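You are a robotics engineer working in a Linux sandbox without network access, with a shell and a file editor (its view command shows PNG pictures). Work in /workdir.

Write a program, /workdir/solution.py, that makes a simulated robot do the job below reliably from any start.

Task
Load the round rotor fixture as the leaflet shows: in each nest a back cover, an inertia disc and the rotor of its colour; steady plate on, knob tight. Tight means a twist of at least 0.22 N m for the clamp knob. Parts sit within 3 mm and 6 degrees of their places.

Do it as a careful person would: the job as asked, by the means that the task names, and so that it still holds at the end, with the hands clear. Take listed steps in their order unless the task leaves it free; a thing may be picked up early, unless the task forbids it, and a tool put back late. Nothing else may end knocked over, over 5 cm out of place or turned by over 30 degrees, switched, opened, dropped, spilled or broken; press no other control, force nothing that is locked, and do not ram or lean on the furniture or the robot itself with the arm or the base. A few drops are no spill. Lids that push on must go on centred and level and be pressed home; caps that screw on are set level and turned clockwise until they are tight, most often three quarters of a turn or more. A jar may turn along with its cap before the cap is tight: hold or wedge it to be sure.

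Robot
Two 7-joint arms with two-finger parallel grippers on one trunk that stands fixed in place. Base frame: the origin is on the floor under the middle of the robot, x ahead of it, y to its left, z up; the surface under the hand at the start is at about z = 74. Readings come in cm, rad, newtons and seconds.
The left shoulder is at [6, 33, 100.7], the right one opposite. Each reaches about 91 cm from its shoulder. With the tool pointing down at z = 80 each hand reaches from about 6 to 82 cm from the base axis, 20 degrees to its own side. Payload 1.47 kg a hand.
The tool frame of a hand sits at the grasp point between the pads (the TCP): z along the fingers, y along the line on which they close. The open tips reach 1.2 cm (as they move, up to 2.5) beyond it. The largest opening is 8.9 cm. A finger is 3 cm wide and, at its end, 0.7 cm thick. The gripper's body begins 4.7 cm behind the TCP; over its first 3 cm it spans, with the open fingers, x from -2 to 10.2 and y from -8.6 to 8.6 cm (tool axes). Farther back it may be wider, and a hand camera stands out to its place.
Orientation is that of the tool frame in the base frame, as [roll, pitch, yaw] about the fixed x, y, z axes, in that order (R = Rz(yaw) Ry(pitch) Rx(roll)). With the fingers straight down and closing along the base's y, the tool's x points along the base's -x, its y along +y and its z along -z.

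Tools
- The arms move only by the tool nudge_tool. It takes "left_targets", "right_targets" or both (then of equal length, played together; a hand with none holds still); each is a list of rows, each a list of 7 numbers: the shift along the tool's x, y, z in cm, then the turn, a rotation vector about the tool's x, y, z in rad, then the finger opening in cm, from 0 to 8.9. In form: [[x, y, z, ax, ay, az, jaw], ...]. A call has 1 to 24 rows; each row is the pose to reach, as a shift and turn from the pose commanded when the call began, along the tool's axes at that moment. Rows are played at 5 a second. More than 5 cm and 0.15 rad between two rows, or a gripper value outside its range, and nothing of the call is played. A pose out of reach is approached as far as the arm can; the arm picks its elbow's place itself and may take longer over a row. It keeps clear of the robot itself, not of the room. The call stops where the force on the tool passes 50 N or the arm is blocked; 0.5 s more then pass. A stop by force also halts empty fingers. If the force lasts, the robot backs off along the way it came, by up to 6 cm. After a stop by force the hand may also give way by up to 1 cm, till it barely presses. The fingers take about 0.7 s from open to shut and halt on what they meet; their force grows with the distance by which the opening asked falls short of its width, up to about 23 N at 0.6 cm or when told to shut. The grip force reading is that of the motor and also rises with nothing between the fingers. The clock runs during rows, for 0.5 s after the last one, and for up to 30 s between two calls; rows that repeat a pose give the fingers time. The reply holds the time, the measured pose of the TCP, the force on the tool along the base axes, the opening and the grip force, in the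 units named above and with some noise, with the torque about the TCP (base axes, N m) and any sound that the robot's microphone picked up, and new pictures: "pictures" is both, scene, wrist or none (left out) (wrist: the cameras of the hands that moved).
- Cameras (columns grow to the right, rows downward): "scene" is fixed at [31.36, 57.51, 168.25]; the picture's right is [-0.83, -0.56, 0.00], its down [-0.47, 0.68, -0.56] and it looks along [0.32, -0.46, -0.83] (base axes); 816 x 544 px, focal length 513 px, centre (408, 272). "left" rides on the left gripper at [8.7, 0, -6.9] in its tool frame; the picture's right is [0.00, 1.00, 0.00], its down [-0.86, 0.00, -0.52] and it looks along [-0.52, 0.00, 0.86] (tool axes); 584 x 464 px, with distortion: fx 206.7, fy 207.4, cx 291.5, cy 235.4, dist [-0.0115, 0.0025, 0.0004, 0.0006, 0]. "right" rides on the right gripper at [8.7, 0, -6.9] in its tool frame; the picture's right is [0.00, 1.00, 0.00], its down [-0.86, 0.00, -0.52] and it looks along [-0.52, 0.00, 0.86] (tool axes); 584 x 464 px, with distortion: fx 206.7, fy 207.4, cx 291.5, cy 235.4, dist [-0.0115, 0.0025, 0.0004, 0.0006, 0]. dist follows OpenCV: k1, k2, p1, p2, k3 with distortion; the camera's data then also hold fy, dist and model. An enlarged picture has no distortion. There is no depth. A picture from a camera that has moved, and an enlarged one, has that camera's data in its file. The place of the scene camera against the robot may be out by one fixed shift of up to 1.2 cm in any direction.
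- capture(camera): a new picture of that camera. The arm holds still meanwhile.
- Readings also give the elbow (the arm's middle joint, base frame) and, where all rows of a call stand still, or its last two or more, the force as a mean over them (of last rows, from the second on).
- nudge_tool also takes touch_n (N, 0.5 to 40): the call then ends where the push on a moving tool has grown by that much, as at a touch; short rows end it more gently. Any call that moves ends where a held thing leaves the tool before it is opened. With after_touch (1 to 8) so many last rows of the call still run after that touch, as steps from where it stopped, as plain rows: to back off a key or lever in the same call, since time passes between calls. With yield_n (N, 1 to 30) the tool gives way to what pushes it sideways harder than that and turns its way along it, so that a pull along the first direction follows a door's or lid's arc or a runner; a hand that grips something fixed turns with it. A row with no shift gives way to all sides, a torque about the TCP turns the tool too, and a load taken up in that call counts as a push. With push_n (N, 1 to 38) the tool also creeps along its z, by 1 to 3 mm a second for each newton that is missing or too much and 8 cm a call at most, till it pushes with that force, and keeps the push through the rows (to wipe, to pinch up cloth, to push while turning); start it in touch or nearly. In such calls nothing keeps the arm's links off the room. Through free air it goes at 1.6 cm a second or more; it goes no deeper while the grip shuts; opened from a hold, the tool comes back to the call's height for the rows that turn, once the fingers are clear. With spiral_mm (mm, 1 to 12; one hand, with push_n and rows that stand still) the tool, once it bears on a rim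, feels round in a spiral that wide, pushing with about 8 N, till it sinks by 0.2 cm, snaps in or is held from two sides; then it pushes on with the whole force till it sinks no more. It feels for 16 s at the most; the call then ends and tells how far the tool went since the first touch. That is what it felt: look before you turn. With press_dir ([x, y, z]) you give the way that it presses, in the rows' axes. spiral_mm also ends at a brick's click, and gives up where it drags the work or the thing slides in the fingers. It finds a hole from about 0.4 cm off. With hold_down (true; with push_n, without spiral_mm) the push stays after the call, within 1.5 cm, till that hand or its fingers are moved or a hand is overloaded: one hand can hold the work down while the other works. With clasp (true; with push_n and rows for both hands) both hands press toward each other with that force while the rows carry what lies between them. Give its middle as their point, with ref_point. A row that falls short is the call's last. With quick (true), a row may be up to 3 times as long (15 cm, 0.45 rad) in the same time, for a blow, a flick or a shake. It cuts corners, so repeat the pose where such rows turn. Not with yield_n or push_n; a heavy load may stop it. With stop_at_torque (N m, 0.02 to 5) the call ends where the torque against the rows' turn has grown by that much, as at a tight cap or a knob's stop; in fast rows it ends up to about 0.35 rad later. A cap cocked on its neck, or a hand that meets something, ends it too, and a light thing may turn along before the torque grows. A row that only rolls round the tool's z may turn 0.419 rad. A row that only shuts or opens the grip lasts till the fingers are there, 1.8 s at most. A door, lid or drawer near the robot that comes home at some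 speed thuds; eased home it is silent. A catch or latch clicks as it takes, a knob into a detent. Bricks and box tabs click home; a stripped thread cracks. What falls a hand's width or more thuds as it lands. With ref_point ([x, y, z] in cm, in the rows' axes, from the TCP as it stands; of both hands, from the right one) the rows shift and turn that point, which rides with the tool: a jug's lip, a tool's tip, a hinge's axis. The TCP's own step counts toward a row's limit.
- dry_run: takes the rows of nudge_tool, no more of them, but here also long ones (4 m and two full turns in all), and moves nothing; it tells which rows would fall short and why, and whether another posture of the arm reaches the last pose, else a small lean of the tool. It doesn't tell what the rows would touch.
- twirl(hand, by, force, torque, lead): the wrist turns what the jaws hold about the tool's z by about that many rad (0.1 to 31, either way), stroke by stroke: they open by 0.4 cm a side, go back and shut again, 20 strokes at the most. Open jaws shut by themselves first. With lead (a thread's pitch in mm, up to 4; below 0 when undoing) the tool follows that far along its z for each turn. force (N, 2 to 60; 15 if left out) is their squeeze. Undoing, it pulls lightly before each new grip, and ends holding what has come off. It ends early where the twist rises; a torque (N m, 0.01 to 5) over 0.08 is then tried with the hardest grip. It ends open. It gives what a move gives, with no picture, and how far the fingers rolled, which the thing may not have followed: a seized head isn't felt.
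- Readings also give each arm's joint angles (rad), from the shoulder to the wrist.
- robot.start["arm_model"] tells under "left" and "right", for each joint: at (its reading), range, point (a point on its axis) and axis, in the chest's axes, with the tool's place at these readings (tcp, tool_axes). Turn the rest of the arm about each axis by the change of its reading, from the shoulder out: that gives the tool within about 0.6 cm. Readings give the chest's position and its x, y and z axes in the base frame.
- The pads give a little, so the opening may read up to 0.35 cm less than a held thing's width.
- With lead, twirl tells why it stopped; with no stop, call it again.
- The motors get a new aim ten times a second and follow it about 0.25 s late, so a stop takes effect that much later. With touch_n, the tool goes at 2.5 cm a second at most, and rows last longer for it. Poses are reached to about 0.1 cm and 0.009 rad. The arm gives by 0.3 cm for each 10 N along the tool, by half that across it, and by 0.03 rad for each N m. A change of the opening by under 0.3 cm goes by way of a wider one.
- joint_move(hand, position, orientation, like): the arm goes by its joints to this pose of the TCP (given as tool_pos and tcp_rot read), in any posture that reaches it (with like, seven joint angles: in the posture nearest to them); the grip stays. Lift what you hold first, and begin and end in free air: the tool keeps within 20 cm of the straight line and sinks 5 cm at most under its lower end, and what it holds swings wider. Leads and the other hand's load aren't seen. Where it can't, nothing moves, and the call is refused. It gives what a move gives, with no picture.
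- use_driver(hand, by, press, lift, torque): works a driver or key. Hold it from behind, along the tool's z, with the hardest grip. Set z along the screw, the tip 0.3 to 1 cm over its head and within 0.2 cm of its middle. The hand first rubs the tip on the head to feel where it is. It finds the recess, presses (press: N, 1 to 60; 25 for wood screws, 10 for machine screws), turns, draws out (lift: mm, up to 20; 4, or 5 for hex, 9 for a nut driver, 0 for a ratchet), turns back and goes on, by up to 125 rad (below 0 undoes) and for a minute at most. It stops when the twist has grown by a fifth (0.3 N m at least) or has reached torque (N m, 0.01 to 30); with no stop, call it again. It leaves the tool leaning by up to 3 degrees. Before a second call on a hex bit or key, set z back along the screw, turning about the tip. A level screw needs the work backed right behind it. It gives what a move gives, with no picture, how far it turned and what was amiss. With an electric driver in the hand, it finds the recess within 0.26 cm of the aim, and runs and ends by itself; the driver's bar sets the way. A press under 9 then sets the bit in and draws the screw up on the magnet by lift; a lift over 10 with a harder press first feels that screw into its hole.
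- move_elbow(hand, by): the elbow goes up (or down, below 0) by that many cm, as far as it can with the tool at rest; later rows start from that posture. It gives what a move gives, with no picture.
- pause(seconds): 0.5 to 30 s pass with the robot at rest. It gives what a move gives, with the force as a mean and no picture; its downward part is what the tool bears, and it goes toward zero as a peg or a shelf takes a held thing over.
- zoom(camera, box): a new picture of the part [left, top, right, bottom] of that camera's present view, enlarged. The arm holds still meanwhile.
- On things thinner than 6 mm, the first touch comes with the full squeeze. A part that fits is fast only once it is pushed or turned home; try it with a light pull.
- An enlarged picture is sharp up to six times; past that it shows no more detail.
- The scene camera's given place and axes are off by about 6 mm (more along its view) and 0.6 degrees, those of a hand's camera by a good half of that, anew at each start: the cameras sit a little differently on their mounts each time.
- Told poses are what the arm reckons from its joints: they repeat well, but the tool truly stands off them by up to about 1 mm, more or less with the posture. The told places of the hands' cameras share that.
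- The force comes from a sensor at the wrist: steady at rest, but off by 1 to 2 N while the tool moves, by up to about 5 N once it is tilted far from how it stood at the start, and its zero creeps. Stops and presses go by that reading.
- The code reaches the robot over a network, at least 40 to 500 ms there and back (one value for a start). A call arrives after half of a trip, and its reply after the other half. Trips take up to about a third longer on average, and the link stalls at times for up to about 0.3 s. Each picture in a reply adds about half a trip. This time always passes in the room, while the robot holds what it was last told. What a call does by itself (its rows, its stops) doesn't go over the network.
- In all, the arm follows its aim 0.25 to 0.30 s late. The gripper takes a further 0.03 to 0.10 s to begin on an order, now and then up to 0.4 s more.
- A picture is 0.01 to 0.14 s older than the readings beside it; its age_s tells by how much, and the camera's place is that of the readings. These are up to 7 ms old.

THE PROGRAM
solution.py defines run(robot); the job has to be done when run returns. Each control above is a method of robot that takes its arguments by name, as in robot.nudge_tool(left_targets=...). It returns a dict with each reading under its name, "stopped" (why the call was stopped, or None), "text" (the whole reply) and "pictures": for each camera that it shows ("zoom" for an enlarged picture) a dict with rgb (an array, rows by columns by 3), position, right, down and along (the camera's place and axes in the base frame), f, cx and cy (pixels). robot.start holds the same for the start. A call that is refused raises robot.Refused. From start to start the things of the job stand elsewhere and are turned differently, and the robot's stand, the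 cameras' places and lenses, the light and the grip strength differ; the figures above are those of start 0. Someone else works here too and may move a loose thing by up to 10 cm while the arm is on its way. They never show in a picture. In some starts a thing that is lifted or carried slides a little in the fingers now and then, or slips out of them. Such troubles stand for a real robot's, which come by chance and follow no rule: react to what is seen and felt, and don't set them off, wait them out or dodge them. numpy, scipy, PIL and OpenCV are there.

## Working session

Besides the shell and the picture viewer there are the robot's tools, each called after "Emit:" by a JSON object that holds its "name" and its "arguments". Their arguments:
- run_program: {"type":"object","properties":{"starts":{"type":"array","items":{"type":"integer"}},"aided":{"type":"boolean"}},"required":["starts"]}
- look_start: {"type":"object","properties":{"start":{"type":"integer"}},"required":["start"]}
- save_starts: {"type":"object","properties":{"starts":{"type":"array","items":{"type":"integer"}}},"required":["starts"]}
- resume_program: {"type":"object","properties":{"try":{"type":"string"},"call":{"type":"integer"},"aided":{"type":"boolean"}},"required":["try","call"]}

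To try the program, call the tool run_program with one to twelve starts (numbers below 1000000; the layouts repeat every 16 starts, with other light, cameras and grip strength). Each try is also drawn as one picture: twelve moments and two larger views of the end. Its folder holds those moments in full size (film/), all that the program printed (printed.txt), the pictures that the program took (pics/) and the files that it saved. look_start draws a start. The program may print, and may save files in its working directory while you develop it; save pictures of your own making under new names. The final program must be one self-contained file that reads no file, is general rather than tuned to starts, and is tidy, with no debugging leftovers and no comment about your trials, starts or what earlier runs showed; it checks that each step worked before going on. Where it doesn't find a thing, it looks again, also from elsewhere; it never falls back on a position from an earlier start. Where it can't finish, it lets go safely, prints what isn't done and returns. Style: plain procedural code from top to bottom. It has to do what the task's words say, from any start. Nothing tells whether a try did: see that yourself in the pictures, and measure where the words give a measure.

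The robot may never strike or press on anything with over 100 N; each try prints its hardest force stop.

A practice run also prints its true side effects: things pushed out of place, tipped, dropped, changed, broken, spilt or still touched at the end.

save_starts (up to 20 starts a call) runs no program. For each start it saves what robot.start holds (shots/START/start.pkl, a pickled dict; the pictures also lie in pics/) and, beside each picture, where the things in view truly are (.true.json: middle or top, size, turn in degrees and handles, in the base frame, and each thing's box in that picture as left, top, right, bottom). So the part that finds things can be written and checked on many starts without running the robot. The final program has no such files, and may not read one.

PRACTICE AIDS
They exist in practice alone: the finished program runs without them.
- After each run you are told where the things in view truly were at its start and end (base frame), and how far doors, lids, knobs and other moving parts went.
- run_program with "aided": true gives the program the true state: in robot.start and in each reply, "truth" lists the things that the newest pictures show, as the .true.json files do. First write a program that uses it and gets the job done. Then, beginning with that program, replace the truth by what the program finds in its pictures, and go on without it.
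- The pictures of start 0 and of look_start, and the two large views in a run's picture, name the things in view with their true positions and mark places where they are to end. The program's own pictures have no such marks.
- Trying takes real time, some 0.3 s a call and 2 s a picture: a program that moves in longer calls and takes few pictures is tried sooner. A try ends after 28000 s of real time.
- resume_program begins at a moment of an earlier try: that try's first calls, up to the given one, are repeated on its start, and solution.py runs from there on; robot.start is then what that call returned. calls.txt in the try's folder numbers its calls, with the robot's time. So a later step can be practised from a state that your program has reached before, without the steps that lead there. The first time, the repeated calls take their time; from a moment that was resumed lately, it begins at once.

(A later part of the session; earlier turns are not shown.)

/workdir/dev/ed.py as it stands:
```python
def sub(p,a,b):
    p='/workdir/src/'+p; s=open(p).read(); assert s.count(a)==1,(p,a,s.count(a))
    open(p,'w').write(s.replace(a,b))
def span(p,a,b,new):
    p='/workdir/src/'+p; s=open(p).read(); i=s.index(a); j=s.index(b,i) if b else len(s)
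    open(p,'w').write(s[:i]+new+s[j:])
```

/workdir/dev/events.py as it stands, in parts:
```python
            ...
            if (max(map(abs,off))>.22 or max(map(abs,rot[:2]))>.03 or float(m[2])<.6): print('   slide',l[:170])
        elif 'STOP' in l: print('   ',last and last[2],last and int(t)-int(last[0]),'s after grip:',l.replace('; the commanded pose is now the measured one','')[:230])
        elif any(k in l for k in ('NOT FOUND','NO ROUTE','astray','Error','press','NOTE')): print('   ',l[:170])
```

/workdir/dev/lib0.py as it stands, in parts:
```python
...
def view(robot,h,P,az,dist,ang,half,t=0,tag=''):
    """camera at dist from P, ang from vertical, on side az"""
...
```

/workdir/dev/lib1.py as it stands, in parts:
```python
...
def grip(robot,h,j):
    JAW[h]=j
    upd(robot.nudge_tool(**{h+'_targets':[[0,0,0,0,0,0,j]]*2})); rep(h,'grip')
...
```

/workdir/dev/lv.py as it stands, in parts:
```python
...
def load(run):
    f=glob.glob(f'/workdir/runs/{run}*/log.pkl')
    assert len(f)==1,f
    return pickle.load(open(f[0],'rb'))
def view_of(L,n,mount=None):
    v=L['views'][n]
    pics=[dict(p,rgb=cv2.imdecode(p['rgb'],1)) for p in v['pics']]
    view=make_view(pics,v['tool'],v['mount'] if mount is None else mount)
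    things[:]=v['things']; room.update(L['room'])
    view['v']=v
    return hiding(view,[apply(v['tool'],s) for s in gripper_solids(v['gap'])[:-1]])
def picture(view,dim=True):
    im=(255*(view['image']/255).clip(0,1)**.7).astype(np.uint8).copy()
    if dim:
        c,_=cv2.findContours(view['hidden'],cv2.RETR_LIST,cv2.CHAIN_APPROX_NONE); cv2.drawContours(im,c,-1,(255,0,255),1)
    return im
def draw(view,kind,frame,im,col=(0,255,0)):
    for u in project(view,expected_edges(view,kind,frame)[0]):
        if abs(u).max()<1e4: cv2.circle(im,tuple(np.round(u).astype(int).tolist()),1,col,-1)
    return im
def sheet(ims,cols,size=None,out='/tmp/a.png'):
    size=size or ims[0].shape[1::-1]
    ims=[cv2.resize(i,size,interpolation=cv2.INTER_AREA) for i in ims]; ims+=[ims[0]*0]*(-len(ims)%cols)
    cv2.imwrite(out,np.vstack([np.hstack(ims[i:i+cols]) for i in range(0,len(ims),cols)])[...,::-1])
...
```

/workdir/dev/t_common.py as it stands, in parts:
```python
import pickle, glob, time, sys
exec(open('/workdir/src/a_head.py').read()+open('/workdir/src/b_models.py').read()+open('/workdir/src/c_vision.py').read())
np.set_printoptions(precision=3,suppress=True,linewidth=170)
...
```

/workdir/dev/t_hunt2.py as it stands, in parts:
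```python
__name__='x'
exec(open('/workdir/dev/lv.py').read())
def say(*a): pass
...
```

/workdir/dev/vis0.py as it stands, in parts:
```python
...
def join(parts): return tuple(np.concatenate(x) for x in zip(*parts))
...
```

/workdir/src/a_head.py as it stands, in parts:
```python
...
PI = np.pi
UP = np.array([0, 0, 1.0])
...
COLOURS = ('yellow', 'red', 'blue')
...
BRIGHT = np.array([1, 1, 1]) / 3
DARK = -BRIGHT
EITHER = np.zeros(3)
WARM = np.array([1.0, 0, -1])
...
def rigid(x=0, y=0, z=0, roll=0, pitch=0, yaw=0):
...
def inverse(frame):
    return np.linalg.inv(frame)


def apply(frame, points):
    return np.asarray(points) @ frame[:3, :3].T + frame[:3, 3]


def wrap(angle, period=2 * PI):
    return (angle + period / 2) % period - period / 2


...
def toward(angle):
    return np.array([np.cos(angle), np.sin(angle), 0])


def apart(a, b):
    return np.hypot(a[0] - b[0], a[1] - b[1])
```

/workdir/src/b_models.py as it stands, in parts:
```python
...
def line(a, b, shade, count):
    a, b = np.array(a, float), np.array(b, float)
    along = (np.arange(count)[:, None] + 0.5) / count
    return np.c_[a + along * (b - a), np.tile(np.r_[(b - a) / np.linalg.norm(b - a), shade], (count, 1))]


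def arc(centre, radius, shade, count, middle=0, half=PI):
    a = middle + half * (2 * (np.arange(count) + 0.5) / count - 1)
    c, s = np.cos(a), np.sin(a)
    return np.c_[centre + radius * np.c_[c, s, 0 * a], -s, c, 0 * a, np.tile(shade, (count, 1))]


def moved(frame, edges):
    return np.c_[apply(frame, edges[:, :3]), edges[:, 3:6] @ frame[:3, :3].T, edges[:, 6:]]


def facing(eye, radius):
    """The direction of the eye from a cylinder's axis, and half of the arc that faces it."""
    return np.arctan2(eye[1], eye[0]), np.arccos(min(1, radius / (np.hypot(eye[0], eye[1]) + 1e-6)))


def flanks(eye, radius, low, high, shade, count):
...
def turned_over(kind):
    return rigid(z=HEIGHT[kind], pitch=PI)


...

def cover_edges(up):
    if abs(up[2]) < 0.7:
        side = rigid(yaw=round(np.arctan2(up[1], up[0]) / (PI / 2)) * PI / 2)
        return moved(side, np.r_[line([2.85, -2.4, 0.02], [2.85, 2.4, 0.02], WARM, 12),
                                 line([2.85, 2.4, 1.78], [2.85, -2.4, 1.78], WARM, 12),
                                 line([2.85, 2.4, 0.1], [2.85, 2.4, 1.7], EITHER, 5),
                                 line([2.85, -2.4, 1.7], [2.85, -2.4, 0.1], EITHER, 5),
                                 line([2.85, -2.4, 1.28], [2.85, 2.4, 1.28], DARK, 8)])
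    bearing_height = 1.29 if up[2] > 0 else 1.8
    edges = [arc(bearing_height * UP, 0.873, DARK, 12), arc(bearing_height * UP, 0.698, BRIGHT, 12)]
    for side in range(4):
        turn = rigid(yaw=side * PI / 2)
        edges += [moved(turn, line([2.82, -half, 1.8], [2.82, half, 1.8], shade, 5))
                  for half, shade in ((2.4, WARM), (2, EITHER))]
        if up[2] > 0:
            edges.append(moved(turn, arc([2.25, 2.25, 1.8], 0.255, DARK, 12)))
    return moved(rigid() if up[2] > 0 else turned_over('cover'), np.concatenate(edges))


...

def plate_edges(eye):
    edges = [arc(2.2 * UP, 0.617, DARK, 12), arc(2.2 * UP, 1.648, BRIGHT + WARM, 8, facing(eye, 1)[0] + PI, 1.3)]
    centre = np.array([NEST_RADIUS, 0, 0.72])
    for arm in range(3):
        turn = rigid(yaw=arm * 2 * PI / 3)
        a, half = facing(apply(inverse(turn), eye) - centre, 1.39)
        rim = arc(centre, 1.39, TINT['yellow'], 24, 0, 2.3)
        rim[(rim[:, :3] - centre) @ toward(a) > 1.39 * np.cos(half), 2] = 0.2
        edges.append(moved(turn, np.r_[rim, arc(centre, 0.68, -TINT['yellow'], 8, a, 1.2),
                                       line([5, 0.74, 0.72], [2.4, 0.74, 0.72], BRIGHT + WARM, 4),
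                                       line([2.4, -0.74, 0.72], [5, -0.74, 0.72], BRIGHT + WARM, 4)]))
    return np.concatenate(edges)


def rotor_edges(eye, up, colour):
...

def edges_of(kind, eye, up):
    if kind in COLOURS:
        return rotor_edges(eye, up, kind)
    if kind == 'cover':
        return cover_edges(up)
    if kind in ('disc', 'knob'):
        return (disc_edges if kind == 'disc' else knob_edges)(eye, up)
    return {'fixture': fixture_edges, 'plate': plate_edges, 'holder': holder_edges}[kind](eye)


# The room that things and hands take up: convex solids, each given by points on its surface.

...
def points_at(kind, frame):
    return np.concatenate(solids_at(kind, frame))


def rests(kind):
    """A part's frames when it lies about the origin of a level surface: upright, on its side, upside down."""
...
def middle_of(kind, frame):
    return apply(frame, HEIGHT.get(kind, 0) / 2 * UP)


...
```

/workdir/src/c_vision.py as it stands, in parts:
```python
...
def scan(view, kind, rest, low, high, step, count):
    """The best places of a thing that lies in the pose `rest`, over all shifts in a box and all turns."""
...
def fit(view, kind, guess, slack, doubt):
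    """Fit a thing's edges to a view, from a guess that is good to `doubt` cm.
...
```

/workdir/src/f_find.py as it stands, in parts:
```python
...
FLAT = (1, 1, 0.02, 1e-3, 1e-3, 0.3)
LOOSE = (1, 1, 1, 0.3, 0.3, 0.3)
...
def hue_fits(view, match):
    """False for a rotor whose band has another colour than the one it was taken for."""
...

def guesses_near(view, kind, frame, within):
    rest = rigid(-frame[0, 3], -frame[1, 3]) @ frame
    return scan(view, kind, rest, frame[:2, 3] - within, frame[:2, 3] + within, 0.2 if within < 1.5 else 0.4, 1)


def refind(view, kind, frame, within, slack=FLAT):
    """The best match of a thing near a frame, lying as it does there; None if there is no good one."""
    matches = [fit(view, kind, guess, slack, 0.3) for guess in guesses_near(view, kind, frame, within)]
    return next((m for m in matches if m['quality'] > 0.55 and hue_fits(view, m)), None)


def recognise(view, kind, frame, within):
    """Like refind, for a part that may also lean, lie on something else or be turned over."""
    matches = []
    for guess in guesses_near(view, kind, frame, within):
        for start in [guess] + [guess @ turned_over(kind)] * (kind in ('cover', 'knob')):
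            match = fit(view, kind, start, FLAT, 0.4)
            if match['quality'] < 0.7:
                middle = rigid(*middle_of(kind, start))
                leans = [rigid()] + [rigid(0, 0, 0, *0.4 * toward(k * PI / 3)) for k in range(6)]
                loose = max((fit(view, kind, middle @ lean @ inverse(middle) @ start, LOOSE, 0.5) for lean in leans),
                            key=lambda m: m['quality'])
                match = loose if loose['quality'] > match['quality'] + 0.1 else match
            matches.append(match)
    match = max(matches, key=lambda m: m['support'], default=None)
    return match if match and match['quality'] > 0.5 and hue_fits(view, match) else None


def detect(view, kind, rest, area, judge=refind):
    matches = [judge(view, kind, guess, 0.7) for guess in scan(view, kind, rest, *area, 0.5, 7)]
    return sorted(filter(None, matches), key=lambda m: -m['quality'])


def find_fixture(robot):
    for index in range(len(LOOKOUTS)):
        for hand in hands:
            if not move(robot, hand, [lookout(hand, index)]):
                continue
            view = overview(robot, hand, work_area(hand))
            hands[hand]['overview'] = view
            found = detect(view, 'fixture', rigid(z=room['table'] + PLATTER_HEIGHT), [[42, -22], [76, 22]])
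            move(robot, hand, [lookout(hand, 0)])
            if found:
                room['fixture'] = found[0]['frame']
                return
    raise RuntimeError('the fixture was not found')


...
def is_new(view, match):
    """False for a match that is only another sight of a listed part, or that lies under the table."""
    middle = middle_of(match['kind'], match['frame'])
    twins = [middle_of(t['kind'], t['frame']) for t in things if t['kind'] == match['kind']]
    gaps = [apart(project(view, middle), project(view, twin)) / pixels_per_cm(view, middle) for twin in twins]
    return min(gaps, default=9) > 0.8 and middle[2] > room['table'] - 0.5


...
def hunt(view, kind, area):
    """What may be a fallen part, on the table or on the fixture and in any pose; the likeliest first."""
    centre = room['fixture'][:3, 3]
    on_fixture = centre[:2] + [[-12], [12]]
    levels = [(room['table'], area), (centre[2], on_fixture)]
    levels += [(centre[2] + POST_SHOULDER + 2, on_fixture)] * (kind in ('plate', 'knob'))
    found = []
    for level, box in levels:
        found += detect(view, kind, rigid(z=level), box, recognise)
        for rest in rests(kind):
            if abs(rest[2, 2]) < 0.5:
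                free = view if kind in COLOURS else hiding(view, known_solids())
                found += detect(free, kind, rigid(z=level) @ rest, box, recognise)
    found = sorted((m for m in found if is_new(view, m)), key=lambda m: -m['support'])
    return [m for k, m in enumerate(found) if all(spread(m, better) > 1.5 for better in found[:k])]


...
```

```bash
cd /workdir; sed -n '/^321 set down/,$p' runs/022_start3/trace.txt | sed 's/; the commanded pose is now the measured one//' | grep "STOP\|go " | cut -c1-200 | tail -12; ls runs/022_start3; sed -n 126,131p runs/022_start3/calls.txt | cut -c1-300; grep -B2 -A3 STOP runs/022_start18/trace.txt | cut -c1-230; grep -B2 -A3 STOP runs/022_start1/trace.txt | cut -c1-230
```

```text
568 go left [54.966 -5.527 81.33   3.14   0.002 -2.094] via [34.  4. 80.] [40.  0. 80.] [40.  0. 84.] [55. -6. 84.]
569 STOP left None [54.966 -5.527 81.33   3.14   0.002 -2.094] [-17.686   7.067  -1.44   -0.     -0.002   0.387] [-0.3, 0.3, -2.0]
569 go left [34.003  3.562 80.22   3.14   0.002 -1.573] via [37.  2. 80.] [36.  3. 80.] [34.  4. 80.]
578 go left [ 34.     44.    106.      3.142   0.      0.   ] via [ 34.   4. 106.] [ 34.  24. 106.] [ 34.  44. 106.]
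580 STOP left None [ 34.     44.    106.      3.142   0.      0.   ] [ -0.1   -40.34   -4.72    0.002  -0.002  -1.569] [-0.7, 0.3, -0.5]
581 STOP left None [ 33.9     3.66  105.28    3.143  -0.002  -1.569] [-0.18 -0.03 -3.64  0.    0.    0.  ] [-0.4, 0.0, -0.6]
581 go left [ 34.     44.    106.      3.142   0.      0.   ] via [ 34.   4. 106.] [ 34.  24. 106.] [ 34.  44. 106.]
582 STOP left None [ 34.     44.    106.      3.142   0.      0.   ] [ -0.36  -40.36   -4.01    0.004  -0.01   -1.569] [-0.4, 0.2, -0.6]
583 STOP left None [ 33.64    3.64  105.99    3.145  -0.01   -1.569] [-0.1    0.01  -3.61   0.009  0.001  0.009] [-0.4, 0.0, -0.2]
583 go left [ 34.     44.    106.      3.142   0.      0.   ] via [ 34.   4. 106.] [ 34.  24. 106.] [ 34.  44. 106.]
584 STOP left None [ 34.     44.    106.      3.142   0.      0.   ] [ -0.59  -40.28   -3.23    0.013  -0.009  -1.56 ] [-0.4, 0.1, -0.5]
585 STOP left None [ 33.41    3.72  106.77    3.154  -0.009  -1.56 ] [-0.1   -0.02  -3.67   0.001 -0.009  0.   ] [-0.2, 0.2, -0.3]
calls.txt
film
film.png
log.pkl
pics
printed.txt
solution.py
trace.txt
126 283.2 s zoom
127 284.8 s nudge_tool
128 286.5 s nudge_tool
129 288.1 s nudge_tool
130 289.5 s nudge_tool
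131 292.9 s nudge_tool
315 gripped disc left gap 4.21 err [0.039 0.041 0.037] [-0.4, 0.0, -0.1]
316 go left [ 60.26  -10.223  82.894   3.148  -0.363   0.26 ] via [77.  7. 80.] [52. 18. 80.] [52. 18. 84.] [ 60. -10.  84.]
321 STOP left stopped in row 21 (left hand): the held thing left the tool; the commanded pose is now the measured one [58.883 -5.519 84.394  3.147 -0.363  0.252] [-3.553 12.319 -0.024 -0.     0.005 -0.023] [0.0, -0.7, -0.3]
325 go left [49.95   5.751 98.623  3.142 -0.3    0.214] via [55.  7. 99.] [53.  6. 99.] [50.  6. 99.]
328   seen disc [52.518 16.628 74.007] -1 q 0.98
328 checkpoint 172
--
593 gripped knob right gap 3.49 err [-0.014  0.004  0.015] [0.6, -0.6, 1.7]
594 go right [ 59.537 -23.113  81.95    3.142   0.611   0.524] via [ 59. -22.  82.] [ 59. -22.  82.] [ 60. -23.  82.]
597 STOP right stopped in row 7 (right hand): the held thing left the tool; the commanded pose is now the measured one [ 59.537 -23.113  81.95    3.142   0.611   0.524] [-0.567  1.113 -0.01   0.006 -0.998  0.174] [-0.4, 1.1, 1.0]
597 set down knob [ 58.97  -22.     77.25    3.148  -0.387   0.698] False
598 STOP right None [ 58.97  -22.     81.94    3.148  -0.387   0.698] [ 0.01  -0.36  -0.19   0.001  0.003  0.002] [0.0, -0.3, 0.3]
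601 go right [ 54.133 -19.725  98.623   3.142  -0.3    -0.502] via [ 59. -22.  99.] [ 57. -21.  99.] [ 54. -20.  99.]
605   seen holder [ 70.759 -30.148  74.006] -99 q 1.00
605   seen knob [ 58.393 -26.803  74.004] 17 q 0.90
269 press no stop [-5.6, -4.7, 5.0]
269 lower cover 1 [ 0.     0.    -0.037] [-5.6, -4.7, 5.0] 5.67
272 STOP left None [ 55.067 -10.49   83.104   3.141  -0.002  -2.093] [ 0.343  0.65  -0.504 -0.005  0.005  0.018] [-0.5, -0.1, -0.1]
273   #20 placed cover q 0.85 at [ 55.26 -10.14  76.6 ] off [-0.07  0.03 -0.01] [-0.    -0.     0.001] ERR [-0.04  0.06  0.  ]
273 checkpoint 123
273 === plan disc 0 left [63.745 38.219 76.983  3.142  0.     0.078] direct True cost 1.1 theta 0.00
```

View /workdir/runs/022_start3/film.png

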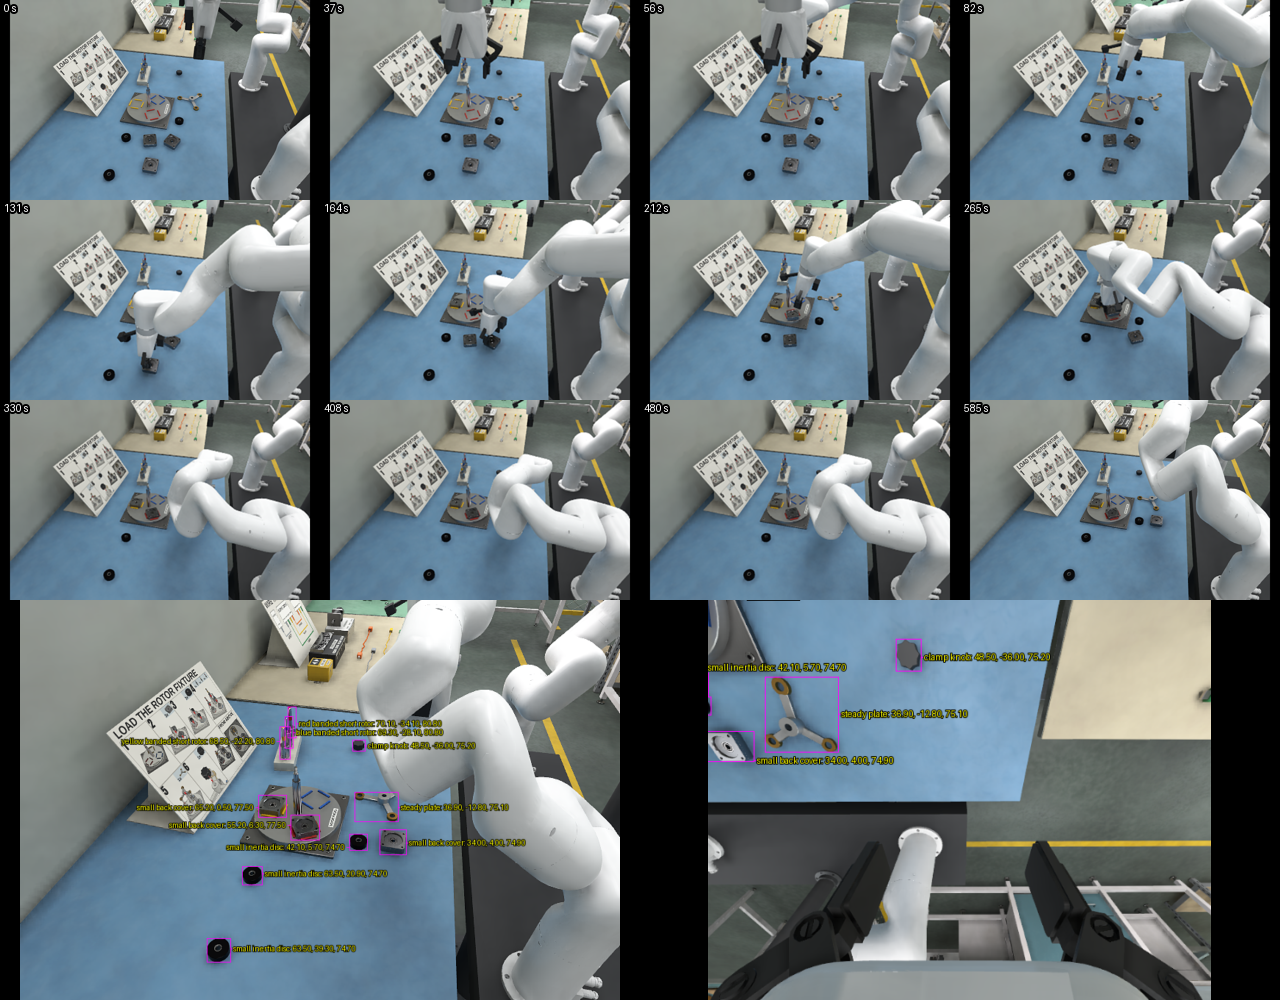

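```bash
cd /workdir; cat > solution.py <<'EOF'
import numpy as np
def run(robot):
    s = robot.start
    print(s['text'][:1500])
    import pickle
    print({k: v for k, v in s.items() if k not in ('text', 'pictures', 'truth', 'arm_model')})
EOF
python3 - <<'EOF'
import pickle,glob
f=sorted(glob.glob('/workdir/shots/*/start.pkl'))[0]
s=pickle.load(open(f,'rb'))
import pprint; pprint.pprint(s['arm_model']['left'],width=200)
EOF
cat dev/exp_reach.py | head -60
```

```text
{'at': [1.19049, -0.45797, -0.46304, 1.8504, -0.19932, 1.70205, -2.40175],
 'axis': [[0.0, 0.0, -1.0], [0.9285, 0.3712, 0.0], [0.1641, -0.4105, -0.897], [0.682, 0.7042, -0.1975], [-0.7303, 0.6701, -0.1326], [0.6762, 0.7367, -0.0012], [-0.0004, 0.002, 1.0]],
 'point': [[6.0, 33.0, 0.0], [6.0, 33.0, 0.0], [1.19, 45.03, 26.28], [4.93, 41.99, 28.36], [30.25, 20.85, 40.43], [30.25, 20.85, 40.43], [35.85, 15.69, 30.74]],
 'range': [[-3.05433, 3.05433], [-2.02458, 2.05949], [-3.05433, 3.05433], [-0.05236, 3.15905], [-3.05433, 3.05433], [-1.65806, 3.10669], [-3.05433, 3.05433]],
 'slides': [False, False, False, False, False, False, False],
 'tcp': [35.86, 15.66, 15.76],
 'tool_axes': [[-1.0, 0.0028, -0.0004], [0.0028, 1.0, -0.002], [0.0004, -0.002, -1.0]]}

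def plain_run(robot):
    note(robot.start)
    for hand, state in hands.items():
        state.update(aim=measured(hand), jaw=8.9, load=None)
    for hand in hands:
        move(robot, hand, [upright(34, 44 * SIDE[hand], 106, 0)])
    rng = np.random.default_rng(int(abs(robot.start['left_tool_pos'][0] * 1000)))
    out = []
    while len(out) < 330:
        hand = ('left', 'right')[len(out) % 2]
        p = np.array([rng.uniform(30, 80), SIDE[hand] * rng.uniform(-18, 60), rng.choice([77, 77, 86, 93])])
        pose = upright(*p, bearing(hand, p) + rng.uniform(-3, 3), rng.choice([-1, 1]) * rng.uniform(0.3, 1.15))
        if spare_reach(hand, np.r_[pose[:5], pose[5]]) < -5: continue
        aim = hands[hand]['aim']
        way = list(np.linspace(aim, np.r_[pose[:2], 96, pose[3:]], 9)[1:]) + [pose]
        rows = [np.r_[s[:3, 3], Rotation.from_matrix(s[:3, :3]).as_rotvec(), 8.9].tolist() for s in [inverse(rigid(*aim)) @ rigid(*w) for w in way]]
        try: r = robot.dry_run(**{hand + '_targets': rows})
        except robot.Refused as e: r = {'text': 'REFUSED ' + str(e)}
        out.append((hand, pose, {k: v for k, v in r.items() if k != 'pictures'}))
    pickle.dump((out, robot.start['arm_model']), open('reach.pkl', 'wb'))
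    room['table'] = 74
```

Emit:
{"name": "resume_program", "arguments": {"try": "022_start3", "call": 131}}

```text
start 3: the program ran to its end; ended at 293 s after 0 calls; force stops 0; side effects: pf cover is still touched; picture: runs/023_start3/film.png
truly, at the start (base frame, cm): small back cover middle [52.7, 20.4, 74.9], turned -72.0 degrees; small inertia disc middle [42.1, 5.7, 74.7], turned -45.0 degrees; red banded short rotor middle [70.1, -34.1, 80.8], turned -82.0 degrees; small back cover middle [43.2, 18.9, 74.9], turned -112.0 degrees; small inertia disc middle [63.5, 20.9, 74.7], turned -109.0 degrees; yellow banded short rotor middle [68.5, -22.2, 80.8], turned -82.0 degrees; small back cover middle [49.3, 32.2, 74.9], turned -88.0 degrees; small inertia disc middle [63.5, 39.3, 74.7], turned 121.0 degrees; blue banded short rotor middle [69.3, -28.1, 80.8], turned -82.0 degrees; steady plate middle [36.9, -12.8, 75.1], turned 145.0 degrees; clamp knob middle [48.5, -36.0, 75.2], turned 3.0 degrees; short rotor holder middle [69.3, -28.1, 75.4], turned -82.0 degrees
truly, at the end (base frame, cm): small back cover middle [55.2, 6.3, 77.5], turned 30.0 degrees; small inertia disc middle [42.1, 5.7, 74.7], turned -45.0 degrees; red banded short rotor middle [70.1, -34.1, 80.8], turned -82.0 degrees; small back cover middle [40.3, 0.3, 82.4], turned 90.0 degrees; small inertia disc middle [63.5, 20.9, 74.7], turned -109.0 degrees; yellow banded short rotor middle [68.5, -22.2, 80.8], turned -82.0 degrees; small back cover middle [65.2, 0.5, 77.5], turned -90.0 degrees; small inertia disc middle [63.5, 39.3, 74.7], turned 121.0 degrees; blue banded short rotor middle [69.3, -28.1, 80.8], turned -82.0 degrees; steady plate middle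 [36.9, -12.8, 75.1], turned 145.0 degrees; clamp knob middle [48.5, -36.0, 75.2], turned 3.0 degrees; short rotor holder middle [69.3, -28.1, 75.4], turned -82.0 degrees
time: 292.9
left_tool_pos: [40.24, -0.1, 84.32]
left_tcp_rot: [-3.136, 0.0, -1.576]
left_ft_force: [-1.3, 0.0, -1.2]
left_wrist_torque: [0.0, -0.17, 0.0]
left_finger_gap: 5.71
left_finger_force: 22.7
left_joint angles: [0.03, 1.431, 1.656, 1.618, 1.709, -1.651, -3.06]
left_elbow: [34.8, 26.91, 105.21]
left hand out of reach, approached as far as the arm can: row 11 (row 11: joint 6, 7 at its end (1 is at the shoulder); short by 2.1 cm and 0.07 rad)
right_tool_pos: [34.04, -44.06, 105.9]
right_tcp_rot: [3.138, -0.002, 0.004]
right_ft_force: [0.0, -0.4, 0.3]
right_wrist_torque: [0.05, 0.02, -0.01]
right_finger_gap: 8.88
right_finger_force: 0.1
right_joint angles: [0.145, -0.67, -0.37, 2.316, -0.23, 1.463, -0.127]
right_elbow: [-7.91, -36.97, 126.72]
left joints allow a turn about the tool's z of: [0.0, -6.283]
chest position: [-0.01, -0.0, 100.69]
chest axes: [[1.0, 0.0, 0.0], [0.0, 1.0, 0.0], [0.0, 0.0, 1.0]]
{'stopped': None, 'time': 292.9, 'left_tool_pos': [40.24, -0.1, 84.32], 'left_tcp_rot': [-3.136, 0.0, -1.576], 'left_ft_force': [-1.3, 0.0, -1.2], 'left_wrist_torque': [0.0, -0.17, 0.0], 'left_finger_gap': 5.71, 'left_finger_force': 22.7, 'left_joint angles': [0.03, 1.431, 1.656, 1.618, 1.709, -1.651, -3.06], 'left_elbow': [34.8, 26.91, 105.21], 'left hand out of reach, approached as far as the arm can': 'row 11 (row 11: joint 6, 7 at its end (1 is at the shoulder); short by 2.1 cm and 0.07 rad)', 'right_tool_pos': [34.04, -44.06, 105.9], 'right_tcp_rot': [3.138, -0.002, 0.004], 'right_ft_force': [0.0, -0.4, 0.3], 'right_wrist_torque': [0.05, 0.02, -0.01], 'right_finger_gap': 8.88, 'right_finger_force':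 0.1, 'right_joint angles': [0.145, -0.67, -0.37, 2.316, -0.23, 1.463, -0.127], 'right_elbow': [-7.91, -36.97, 126.72], "left joints allow a turn about the tool's z of": [0.0, -6.283], 'chest position': [-0.01, -0.0, 100.69], 'chest axes': [[1.0, 0.0, 0.0], [0.0, 1.0, 0.0], [0.0, 0.0, 1.0]]}
```

```bash
cd /workdir; for s in 6 8 15; do echo "=== $s"; sed -n '/NOTE dropped \(knob\|yellow\)/,$p' runs/022_start$s/trace.txt | sed 's/; the commanded pose is now the measured one//' | grep -v " go " | cut -c1-170 | head -24; done; echo; sed -n '/NOTE dropped \(knob\|yellow\)/,$p' runs/022_start14/trace.txt | grep -v " go " | cut -c1-170 | head -40
```

```text
=== 6
463 NOTE dropped knob share 0.45 at [ 62.8 -22.6  79.5] fixture [63.6 -4.3 76.6]
472   seen holder [ 75.022 -32.881  74.023] 77 q 1.00
472   seen knob [ 66.425 -28.286  74.016] 16 q 0.79
472 checkpoint 256
472 === plan knob 0 right [ 66.425 -28.285  77.007   3.142  -0.     -0.106] direct True cost -1.4 theta 0.00
483   #42 pick knob q 0.86 at [ 66.49 -28.47  76.39] off [ 0.01 -0.19  2.38] [ 3.142 -0.008 -0.   ] ERR [-0.01  0.03 -0.01]
483 checkpoint 260
483 === plan knob 0 right [ 64.995 -28.3    76.934   3.141  -0.96   -0.112] direct False cost 40.8 theta 2.18
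489   #43 pick knob q 0.86 at [ 66.53 -28.44  76.41] off [ 0.02 -0.04 -0.02] [-0. -0. -0.] ERR [0.03 0.06 0.01]
493 gripped knob right gap 3.47 err [-0.027  0.014  0.007] [-0.3, 0.2, 0.7]
506 lower knob 0 [ 0.024 -0.034 -0.05 ] [0.1, 0.0, 0.9] 3.47
506 set down knob [ 65.996 -29.766  77.3     3.142   0.615  -1.575] True
509 checkpoint 273
509 === plan knob 0 right [ 66.016 -26.296  77.733   3.137   0.609   1.57 ] direct False cost 21.8 theta 0.96
518   #44 pick knob q 0.57 at [ 67.09 -29.06  75.67] off [-0.46  0.96  0.17] [0.693 0.107 0.396] ERR [ 0.32 -0.14 -0.06]
=== 8
495 NOTE dropped knob share 0.90 at [63.6 -6.7 93.8] fixture [63.6 -4.4 76.7]
504   #43 hunt knob q 0.83 at [ 77.9  -11.01  76.48] off [0. 0. 0.] [ 0. -0. -0.] ERR [ 0.   -0.01  0.08]
538   #44 pick knob q 1.00 at [ 77.92 -11.02  73.49] off [-0.01 -0.01  3.  ] [-3.141  0.013 -0.005] ERR [ 0.01 -0.02 -0.51]
543   #45 pick knob q 0.93 at [ 77.91 -11.02  76.48] off [-0.   -0.02  0.01] [ 0.    -0.    -0.008] ERR [ 0.01 -0.02  0.08]
=== 15
359 NOTE dropped yellow share 0.70 at [ 66.  -10.6  85.2] fixture [58.4 -4.4 76.8]
369   #31 hunt yellow q 0.84 at [ 77.11 -13.64  75.25] off [0. 0. 0.] [-0. -0. -0.] ERR [-0.1   0.07  0.26]
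390   #32 pick yellow q 0.84 at [ 77.21 -13.66  75.24] off [ 0.    0.02 -0.1 ] [-0.019  0.06  -0.001] ERR [-0.02 -0.04 -0.13]
396   #33 pick yellow q 0.87 at [ 77.15 -13.56  75.07] off [ 0.18 -0.07 -0.06] [-0.031  0.075 -0.001] ERR [-0.08 -0.01 -0.4 ]

532 NOTE dropped knob share 0.71 at [ 52.7 -15.7  93.7] fixture [58.5  0.6 76.6]
541   seen holder [ 63.381 -26.875  74.011] -70 q 0.67
541   #47 hunt knob q 0.75 at [ 52.04 -16.84  75.76] off [ 0. -0.  0.] [ 0. -0. -0.] ERR [-0.02  0.06 -0.04]
541   #47 hunt knob q 0.55 at [50.77 -1.6  80.38] off [ 0. -0.  0.] [ 0. -0. -0.] ERR [-2.5  14.1   4.83]
577   seen holder [ 64.149 -29.016  74.011] -70 q 1.00
577   #48 hunt knob q 0.73 at [ 52.07 -16.45  74.91] off [-0.  0.  0.] [ 0. -0.  0.] ERR [-0.03 -0.06  0.09]
614   #49 pick knob NOT FOUND
620   #50 pick knob NOT FOUND
620   #48 hunt knob q 0.66 at [56.32 -7.8  76.93] off [-0. -0.  0.] [-0. -0.  0.] ERR [4.   7.94 2.31]
620   #48 hunt knob q 0.66 at [55.7   6.29 77.53] off [0. 0. 0.] [-0. -0. -0.] ERR [ 2.91 22.    2.72]
620   #48 hunt knob q 0.64 at [69.82 12.2  74.38] off [0. 0. 0.] [ 0. -0.  0.] ERR [17.79 28.23 -0.27]
631   seen knob [ 52.067 -15.333  74.008] 67 q 0.80
631 checkpoint 316
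631 === plan knob 0 right [ 52.067 -15.333  76.999   3.142  -0.     -1.583] direct True cost 0.4 theta 0.00
654   #52 pick knob NOT FOUND
661   seen holder [ 64.079 -28.962  74.009] -70 q 1.00
661   #53 hunt knob q 0.82 at [ 52.04 -13.81  76.38] off [0. 0. 0.] [ 0.  0. -0.] ERR [-0.11  0.69  0.56]
698   seen holder [ 64.135 -28.922  74.011] -70 q 1.00
698   #54 hunt knob q 0.70 at [51.61 -6.79 88.99] off [ 0. -0.  0.] [0. 0. 0.] ERR [ 0.12  9.08 14.21]
698   #54 hunt knob q 0.56 at [54.27 -2.64 76.61] off [0. 0. 0.] [-0. -0.  0.] ERR [ 1.75 12.54 -0.18]
698   #54 hunt knob q 0.73 at [ 51.97 -16.85  75.76] off [0. 0. 0.] [-0.  0.  0.] ERR [-0.08  0.04 -0.04]
735   #55 pick knob q 0.82 at [ 52.13 -13.84  76.07] off [ 0.29 -0.1   3.02] [-3.134 -0.036  0.016] ERR [-0.03  0.66  0.25]
741   #56 pick knob q 0.82 at [ 51.95 -16.85  75.77] off [ 0.   -0.02  0.  ] [ 0.005 -0.002 -0.   ] ERR [-0.1   0.05 -0.03]
741   #54 hunt knob q 0.64 at [55.64  6.45 77.53] off [0. 0. 0.] [ 0. -0. -0.] ERR [ 2.83 22.15  2.69]
741 checkpoint 342
741 === plan knob 0 right [ 52.034 -16.792  77.537   3.113   0.623  -1.63 ] direct False cost 21.4 theta 0.96
751   #57 pick knob NOT FOUND
759   seen holder [ 64.329 -29.576  74.011] -70 q 0.97
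759   #58 hunt knob q 0.77 at [ 52.23 -13.9   76.7 ] off [ 0. -0.  0.] [ 0. -0. -0.] ERR [0.08 0.6  0.85]
759   #58 hunt knob q 0.52 at [56.29  3.69 76.79] off [ 0.  0. -0.] [ 0.  0. -0.] ERR [ 3.5  19.78  1.89]
795   seen holder [ 64.112 -29.017  74.01 ] -70 q 1.00
795   #59 hunt knob q 0.71 at [ 51.99 -16.74  75.56] off [0. 0. 0.] [ 0. -0. -0.] ERR [-0.14 -0.76  0.92]
795   #59 hunt knob q 0.71 at [69.72 12.13 74.38] off [0. 0. 0.] [ 0. -0. -0.] ERR [17.68 28.19 -0.28]
795   #59 hunt knob q 0.68 at [55.67  6.32 77.48] off [-0.  0. -0.] [-0. -0. -0.] ERR [ 2.86 22.03  2.65]
795   #59 hunt knob q 0.66 at [51.56 -7.12 89.31] off [-0. -0.  0.] [ 0.  0. -0.] ERR [ 0.15  8.7  14.48]
830   seen knob [ 52.079 -15.332  74.008] 67 q 0.80
830 checkpoint 372
830 === plan knob 0 right [ 52.079 -15.332  76.999   3.142  -0.     -1.581] direct True cost 0.4 theta 0.00
848   #61 pick knob NOT FOUND
855   seen holder [ 64.136 -28.938  74.006] -70 q 1.00
```

```bash
cd /workdir; cat > /tmp/v.py <<'EOF'
__name__='x'
exec(open('/workdir/dev/lv.py').read())
ims=[]
for run,n in [('022_start6',42),('022_start6',43),('022_start6',44),('022_start8',44),('022_start8',45),('022_start14',49),('022_start14',52),('022_start14',56),('022_start14',57)]:
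    L=load(run); view=view_of(L,n); im=picture(view)
    for tag,kind,frame,guess,q in view['v']['shows']:
        if frame is None: draw(view,tag.split()[1],guess,im,(255,0,0))
        else: draw(view,kind,frame,im)
    cv2.putText(im,run+' #%d '%n+' '.join('%s %.2f'%(s[0],s[4] or 0) for s in view['v']['shows']),(4,16),0,.5,(255,255,0),1)
    ims.append(im)
sheet(ims,3,(520,412))
EOF
python3 /tmp/v.py
```

```text
(no output)
```

View /tmp/a.png

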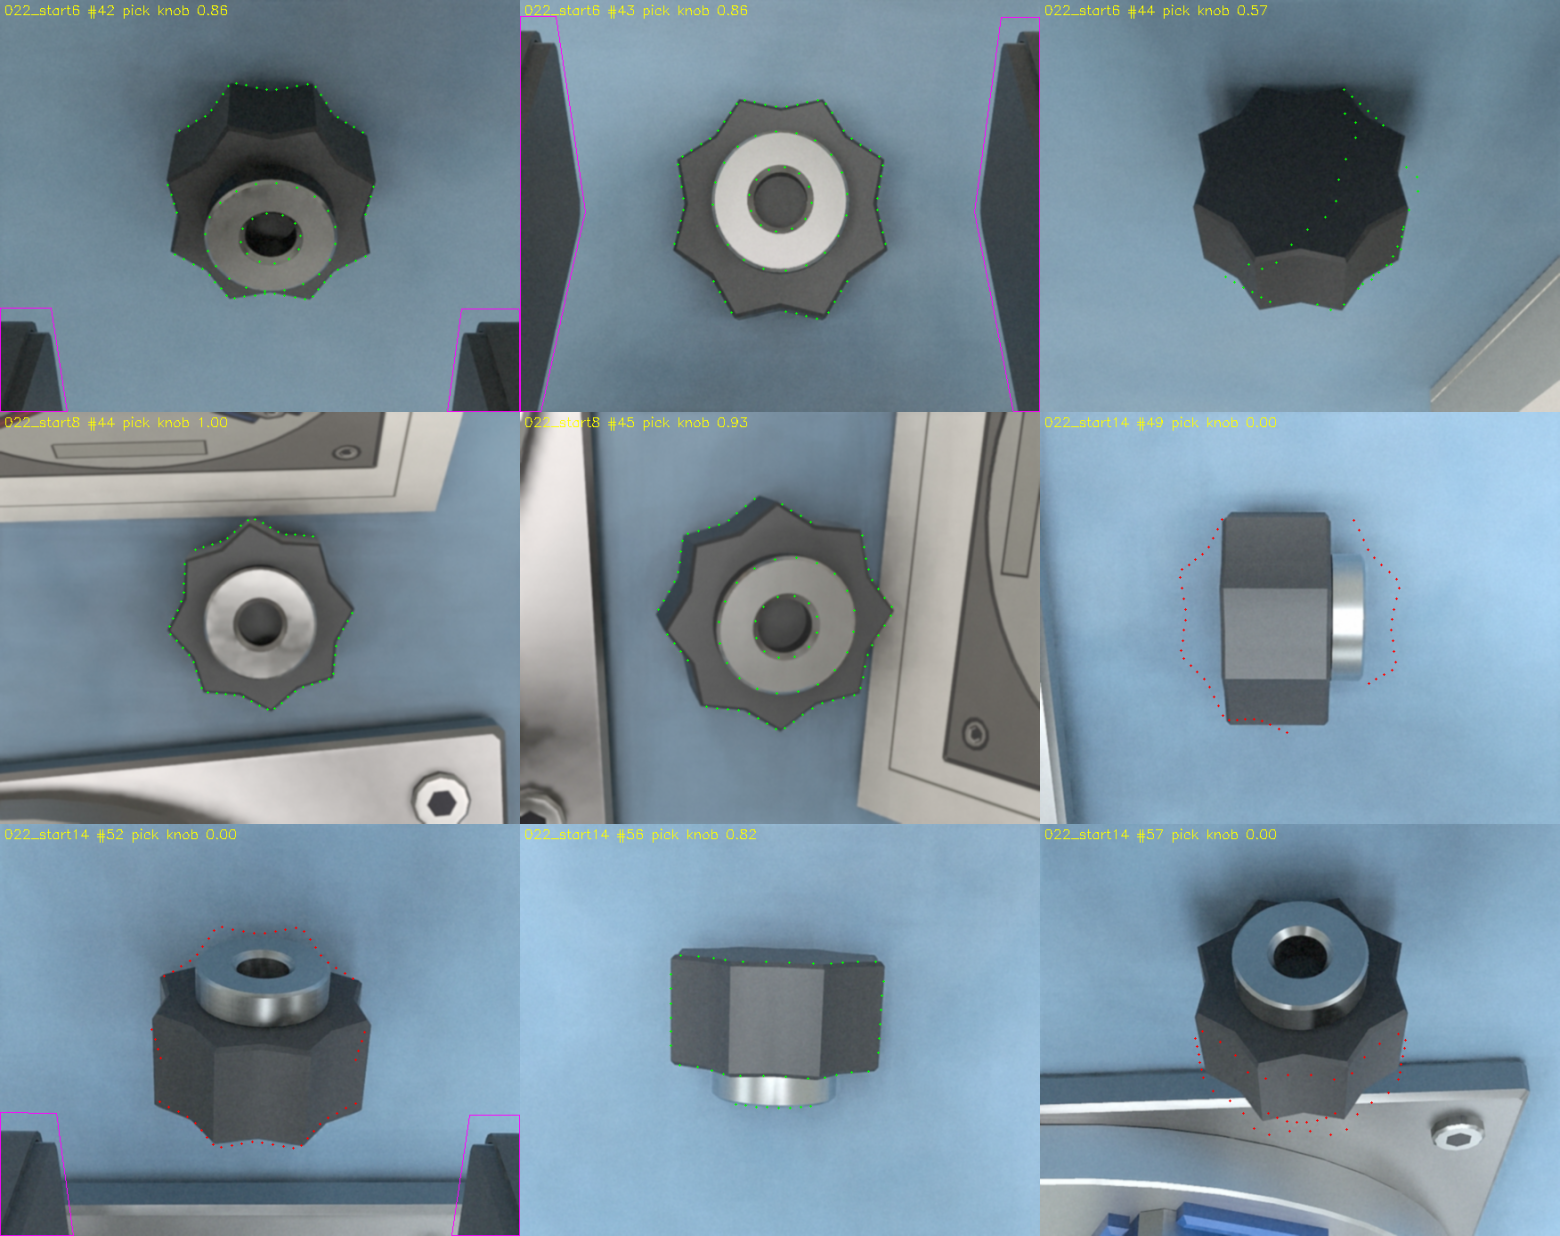

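```bash
cd /workdir; cp -r src dev/src_022; cat > /tmp/e.py <<'EOF'
exec(open('/workdir/dev/ed.py').read())
span('b_models.py','def cover_edges(','def plate_edges(','''def seen_from_side(eye, up):
    return abs(up[2]) < 0.7 and abs(eye[2] - 1) < 0.55 * np.linalg.norm(eye)


def cover_edges(eye, up):
    if seen_from_side(eye, up):
        side = rigid(yaw=round(facing(eye, 1)[0] / (PI / 2)) * PI / 2)
        return moved(side, np.r_[line([2.85, -2.4, 0.02], [2.85, 2.4, 0.02], WARM, 12),
                                 line([2.85, 2.4, 1.78], [2.85, -2.4, 1.78], WARM, 12),
                                 line([2.85, 2.4, 0.1], [2.85, 2.4, 1.7], EITHER, 5),
                                 line([2.85, -2.4, 1.7], [2.85, -2.4, 0.1], EITHER, 5),
                                 line([2.85, -2.4, 1.28], [2.85, 2.4, 1.28], DARK, 8)])
    bearing_height = 1.29 if eye[2] > 0 else 1.8
    edges = [arc(bearing_height * UP, 0.873, DARK, 12), arc(bearing_height * UP, 0.698, BRIGHT, 12)]
    for side in range(4):
        turn = rigid(yaw=side * PI / 2)
        edges += [moved(turn, line([2.82, -half, 1.8], [2.82, half, 1.8], shade, 5))
                  for half, shade in ((2.4, WARM), (2, EITHER))]
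        if eye[2] > 0:
            edges.append(moved(turn, arc([2.25, 2.25, 1.8], 0.255, DARK, 12)))
    return moved(rigid() if eye[2] > 0 else turned_over('cover'), np.concatenate(edges))


def disc_edges(eye, up):
    face = rigid() if eye[2] > 0.7 else turned_over('disc')
    a, half = facing(apply(face, eye), 2.1)
    if seen_from_side(eye, up):
        return moved(face, np.r_[arc(0 * UP, 2.03, DARK, 16, a, half), arc(1.4 * UP, 2.03, BRIGHT, 16, a, half),
                                 flanks(apply(face, eye), 2.096, 0.2, 1.2, DARK, 5)])
    return moved(face, np.r_[arc(1.4 * UP, 0.71, BRIGHT, 32), arc(1.4 * UP, 0.581, DARK, 12, a, 1.2),
                             arc(1.3 * UP, 2.096, DARK, 28, a + PI, PI - half),
                             arc(0.07 * UP, 2.096, DARK, 16, a, half)])


def behind_star(eye, points):
    """For each point, whether the line of sight through it meets the knob's star-shaped grip."""
    rays = (points - eye) / np.linalg.norm(points - eye, axis=1, keepdims=True)
    enter, leave = ((z - points[:, 2]) / (rays[:, 2] + 1e-9) for z in (0.72, 2.37))
    along = np.linspace(enter.clip(-4, 4), leave.clip(-4, 4), 25)
    x, y, z = (points + along[..., None] * rays).T
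    radius = 1.892 - 0.296 * abs(wrap(np.arctan2(y, x), PI / 4)) / (PI / 8)
    return ((np.hypot(x, y) < radius) & (abs(z - 1.545) < 0.83)).any(axis=1)


def knob_edges(eye):
    shade = DARK + 0.5 * WARM
    corners = [(1.596 if k % 2 else 1.892) * toward(k * PI / 8) for k in range(3)]
    lobe = [line(a + z * UP, b + z * UP, shade, 4) for a, b in zip(corners, corners[1:]) for z in (0.72, 2.37)]
    lobe += [line(corners[0] + 0.9 * UP, corners[0] + 2.2 * UP, shade, 5)] * (apart(eye, UP) > abs(eye[2]))
    edges = np.concatenate([moved(rigid(yaw=k * PI / 4), np.concatenate(lobe)) for k in range(8)])
    left = np.cross(eye - edges[:, :3], edges[:, 3:6])
    left *= 0.06 / np.linalg.norm(left, axis=1, keepdims=True)
    outline = behind_star(eye, edges[:, :3] + left) * 1 - behind_star(eye, edges[:, :3] - left)
    edges[:, 6:] *= outline[:, None]
    edges = [edges[outline != 0]]
    a, _ = facing(eye, 1)
    if eye[2] < -0.3 * np.linalg.norm(eye):
        edges += [arc(0 * UP, 1.08, DARK, 20), arc(0 * UP, 0.5, BRIGHT, 12)]
    elif eye[2] < 0.4 * np.linalg.norm(eye):
        edges += [arc(0.03 * UP, 1.1, EITHER, 8, a, 0.9), flanks(eye, 1.1, 0.05, 0.4, EITHER, 2)]
    return np.concatenate(edges)


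''')
span('b_models.py','def edges_of(','# The room that','''def edges_of(kind, eye, up):
    if kind in COLOURS:
        return rotor_edges(eye, up, kind)
    if kind in ('cover', 'disc'):
        return (cover_edges if kind == 'cover' else disc_edges)(eye, up)
    return {'fixture': fixture_edges, 'plate': plate_edges, 'knob': knob_edges, 'holder': holder_edges}[kind](eye)


''')
span('f_find.py','def recognise(','def detect(','''def loosely(view, kind, guess, _=None):
    """The match of a part that may lean or lie on something else; None if there is no good one."""
    match = fit(view, kind, guess, FLAT, 0.4)
    if match['quality'] < 0.7:
        middle = rigid(*middle_of(kind, guess))
        leans = [rigid()] + [rigid(0, 0, 0, *0.4 * toward(k * PI / 3)) for k in range(6)]
        loose = max((fit(view, kind, middle @ lean @ inverse(middle) @ guess, LOOSE, 0.5) for lean in leans),
                    key=lambda m: m['quality'])
        match = loose if loose['quality'] > match['quality'] + 0.1 else match
    return match if match['quality'] > 0.5 and hue_fits(view, match) else None


def recognise(view, kind, frame, within):
    """The best match of a part near a frame, whether it lies as it does there or in another way."""
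    base = rigid(*middle_of(kind, frame)[:2], points_at(kind, frame)[:, 2].min())
    matches = []
    for start in [frame] + [base @ rest for rest in rests(kind)]:
        matches += filter(None, [loosely(view, kind, guess) for guess in guesses_near(view, kind, start, within)])
        if kind != 'knob' and any(m['quality'] > 0.85 for m in matches):
            break
    return max(matches, key=lambda m: m['support'] + 4 * (m is matches[0]), default=None)


''')
sub('f_find.py','''def guesses_near(view, kind, frame, within):
    rest = rigid(-frame[0, 3], -frame[1, 3]) @ frame
    return scan(view, kind, rest, frame[:2, 3] - within, frame[:2, 3] + within, 0.2 if within < 1.5 else 0.4, 1)
''','''def guesses_near(view, kind, frame, within):
    middle = middle_of(kind, frame)[:2]
    return scan(view, kind, rigid(*-middle) @ frame, middle - within, middle + within, 0.2 if within < 1.5 else 0.4, 1)
''')
span('f_find.py','def detect(','def find_fixture(','''def detect(view, kind, rest, area):
    matches = [refind(view, kind, guess, 0.7) for guess in scan(view, kind, rest, *area, 0.5, 7)]
    return sorted(filter(None, matches), key=lambda m: -m['quality'])


''')
span('f_find.py','''    for level, box in levels:''','''    return [m for k, m in enumerate(found)''','''    for (level, box), rest in product(levels, rests(kind)):
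        for rough in scan(view, kind, rigid(z=level) @ rest, *box, 0.5, 7):
            found += [loosely(view, kind, guess) for guess in guesses_near(view, kind, rough, 0.7)]
    found = sorted((m for m in found if m and is_new(view, m)), key=lambda m: -m['support'])
''')
sub('f_find.py','def loosely(view, kind, guess, _=None):','def loosely(view, kind, guess):')
EOF
python3 /tmp/e.py; cat > /tmp/v.py <<'EOF'
__name__='x'
exec(open('/workdir/dev/lv.py').read())
ims=[]
for run,n in [('022_start6',41),('022_start6',42),('022_start6',44),('022_start8',44),('022_start8',45),('022_start14',49),('022_start14',52),('022_start14',56),('022_start14',57),('022_start14',50),('022_start14',55),('021_start16',44)]:
    L=load(run); view=view_of(L,n); im=picture(view)
    sh=[s for s in view['v']['shows'] if 'pick' in s[0]]
    if not sh: continue
    tag,kind,frame,guess,q=sh[0]
    t0=time.time(); m=recognise(view,'knob',guess,1.2)
    c=[np.array(t['centre']) for t in view['v']['truth'] if 'knob' in t['name']][0]
    print(run,n,'%.1fs'%(time.time()-t0), m and ('up %.2f q %.2f sup %.0f'%(m['frame'][2,2],m['quality'],m['support']),(middle_of('knob',m['frame'])-c).round(2)))
    if m: draw(view,'knob',m['frame'],im)
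    ims.append(im)
sheet(ims,4,(400,317))
EOF
python3 /tmp/v.py
```

```text
Traceback (most recent call last):
  File "/tmp/v.py", line 9, in <module>
    t0=time.time(); m=recognise(view,'knob',guess,1.2)
                      ~~~~~~~~~^^^^^^^^^^^^^^^^^^^^^^^
  File "<string>", line 72, in recognise
  File "<string>", line 46, in guesses_near
  File "<string>", line 67, in scan
  File "<string>", line 44, in expected_edges
  File "<string>", line 156, in edges_of
  File "<string>", line 99, in knob_edges
TypeError: can't multiply sequence by non-int of type 'numpy.bool'
```

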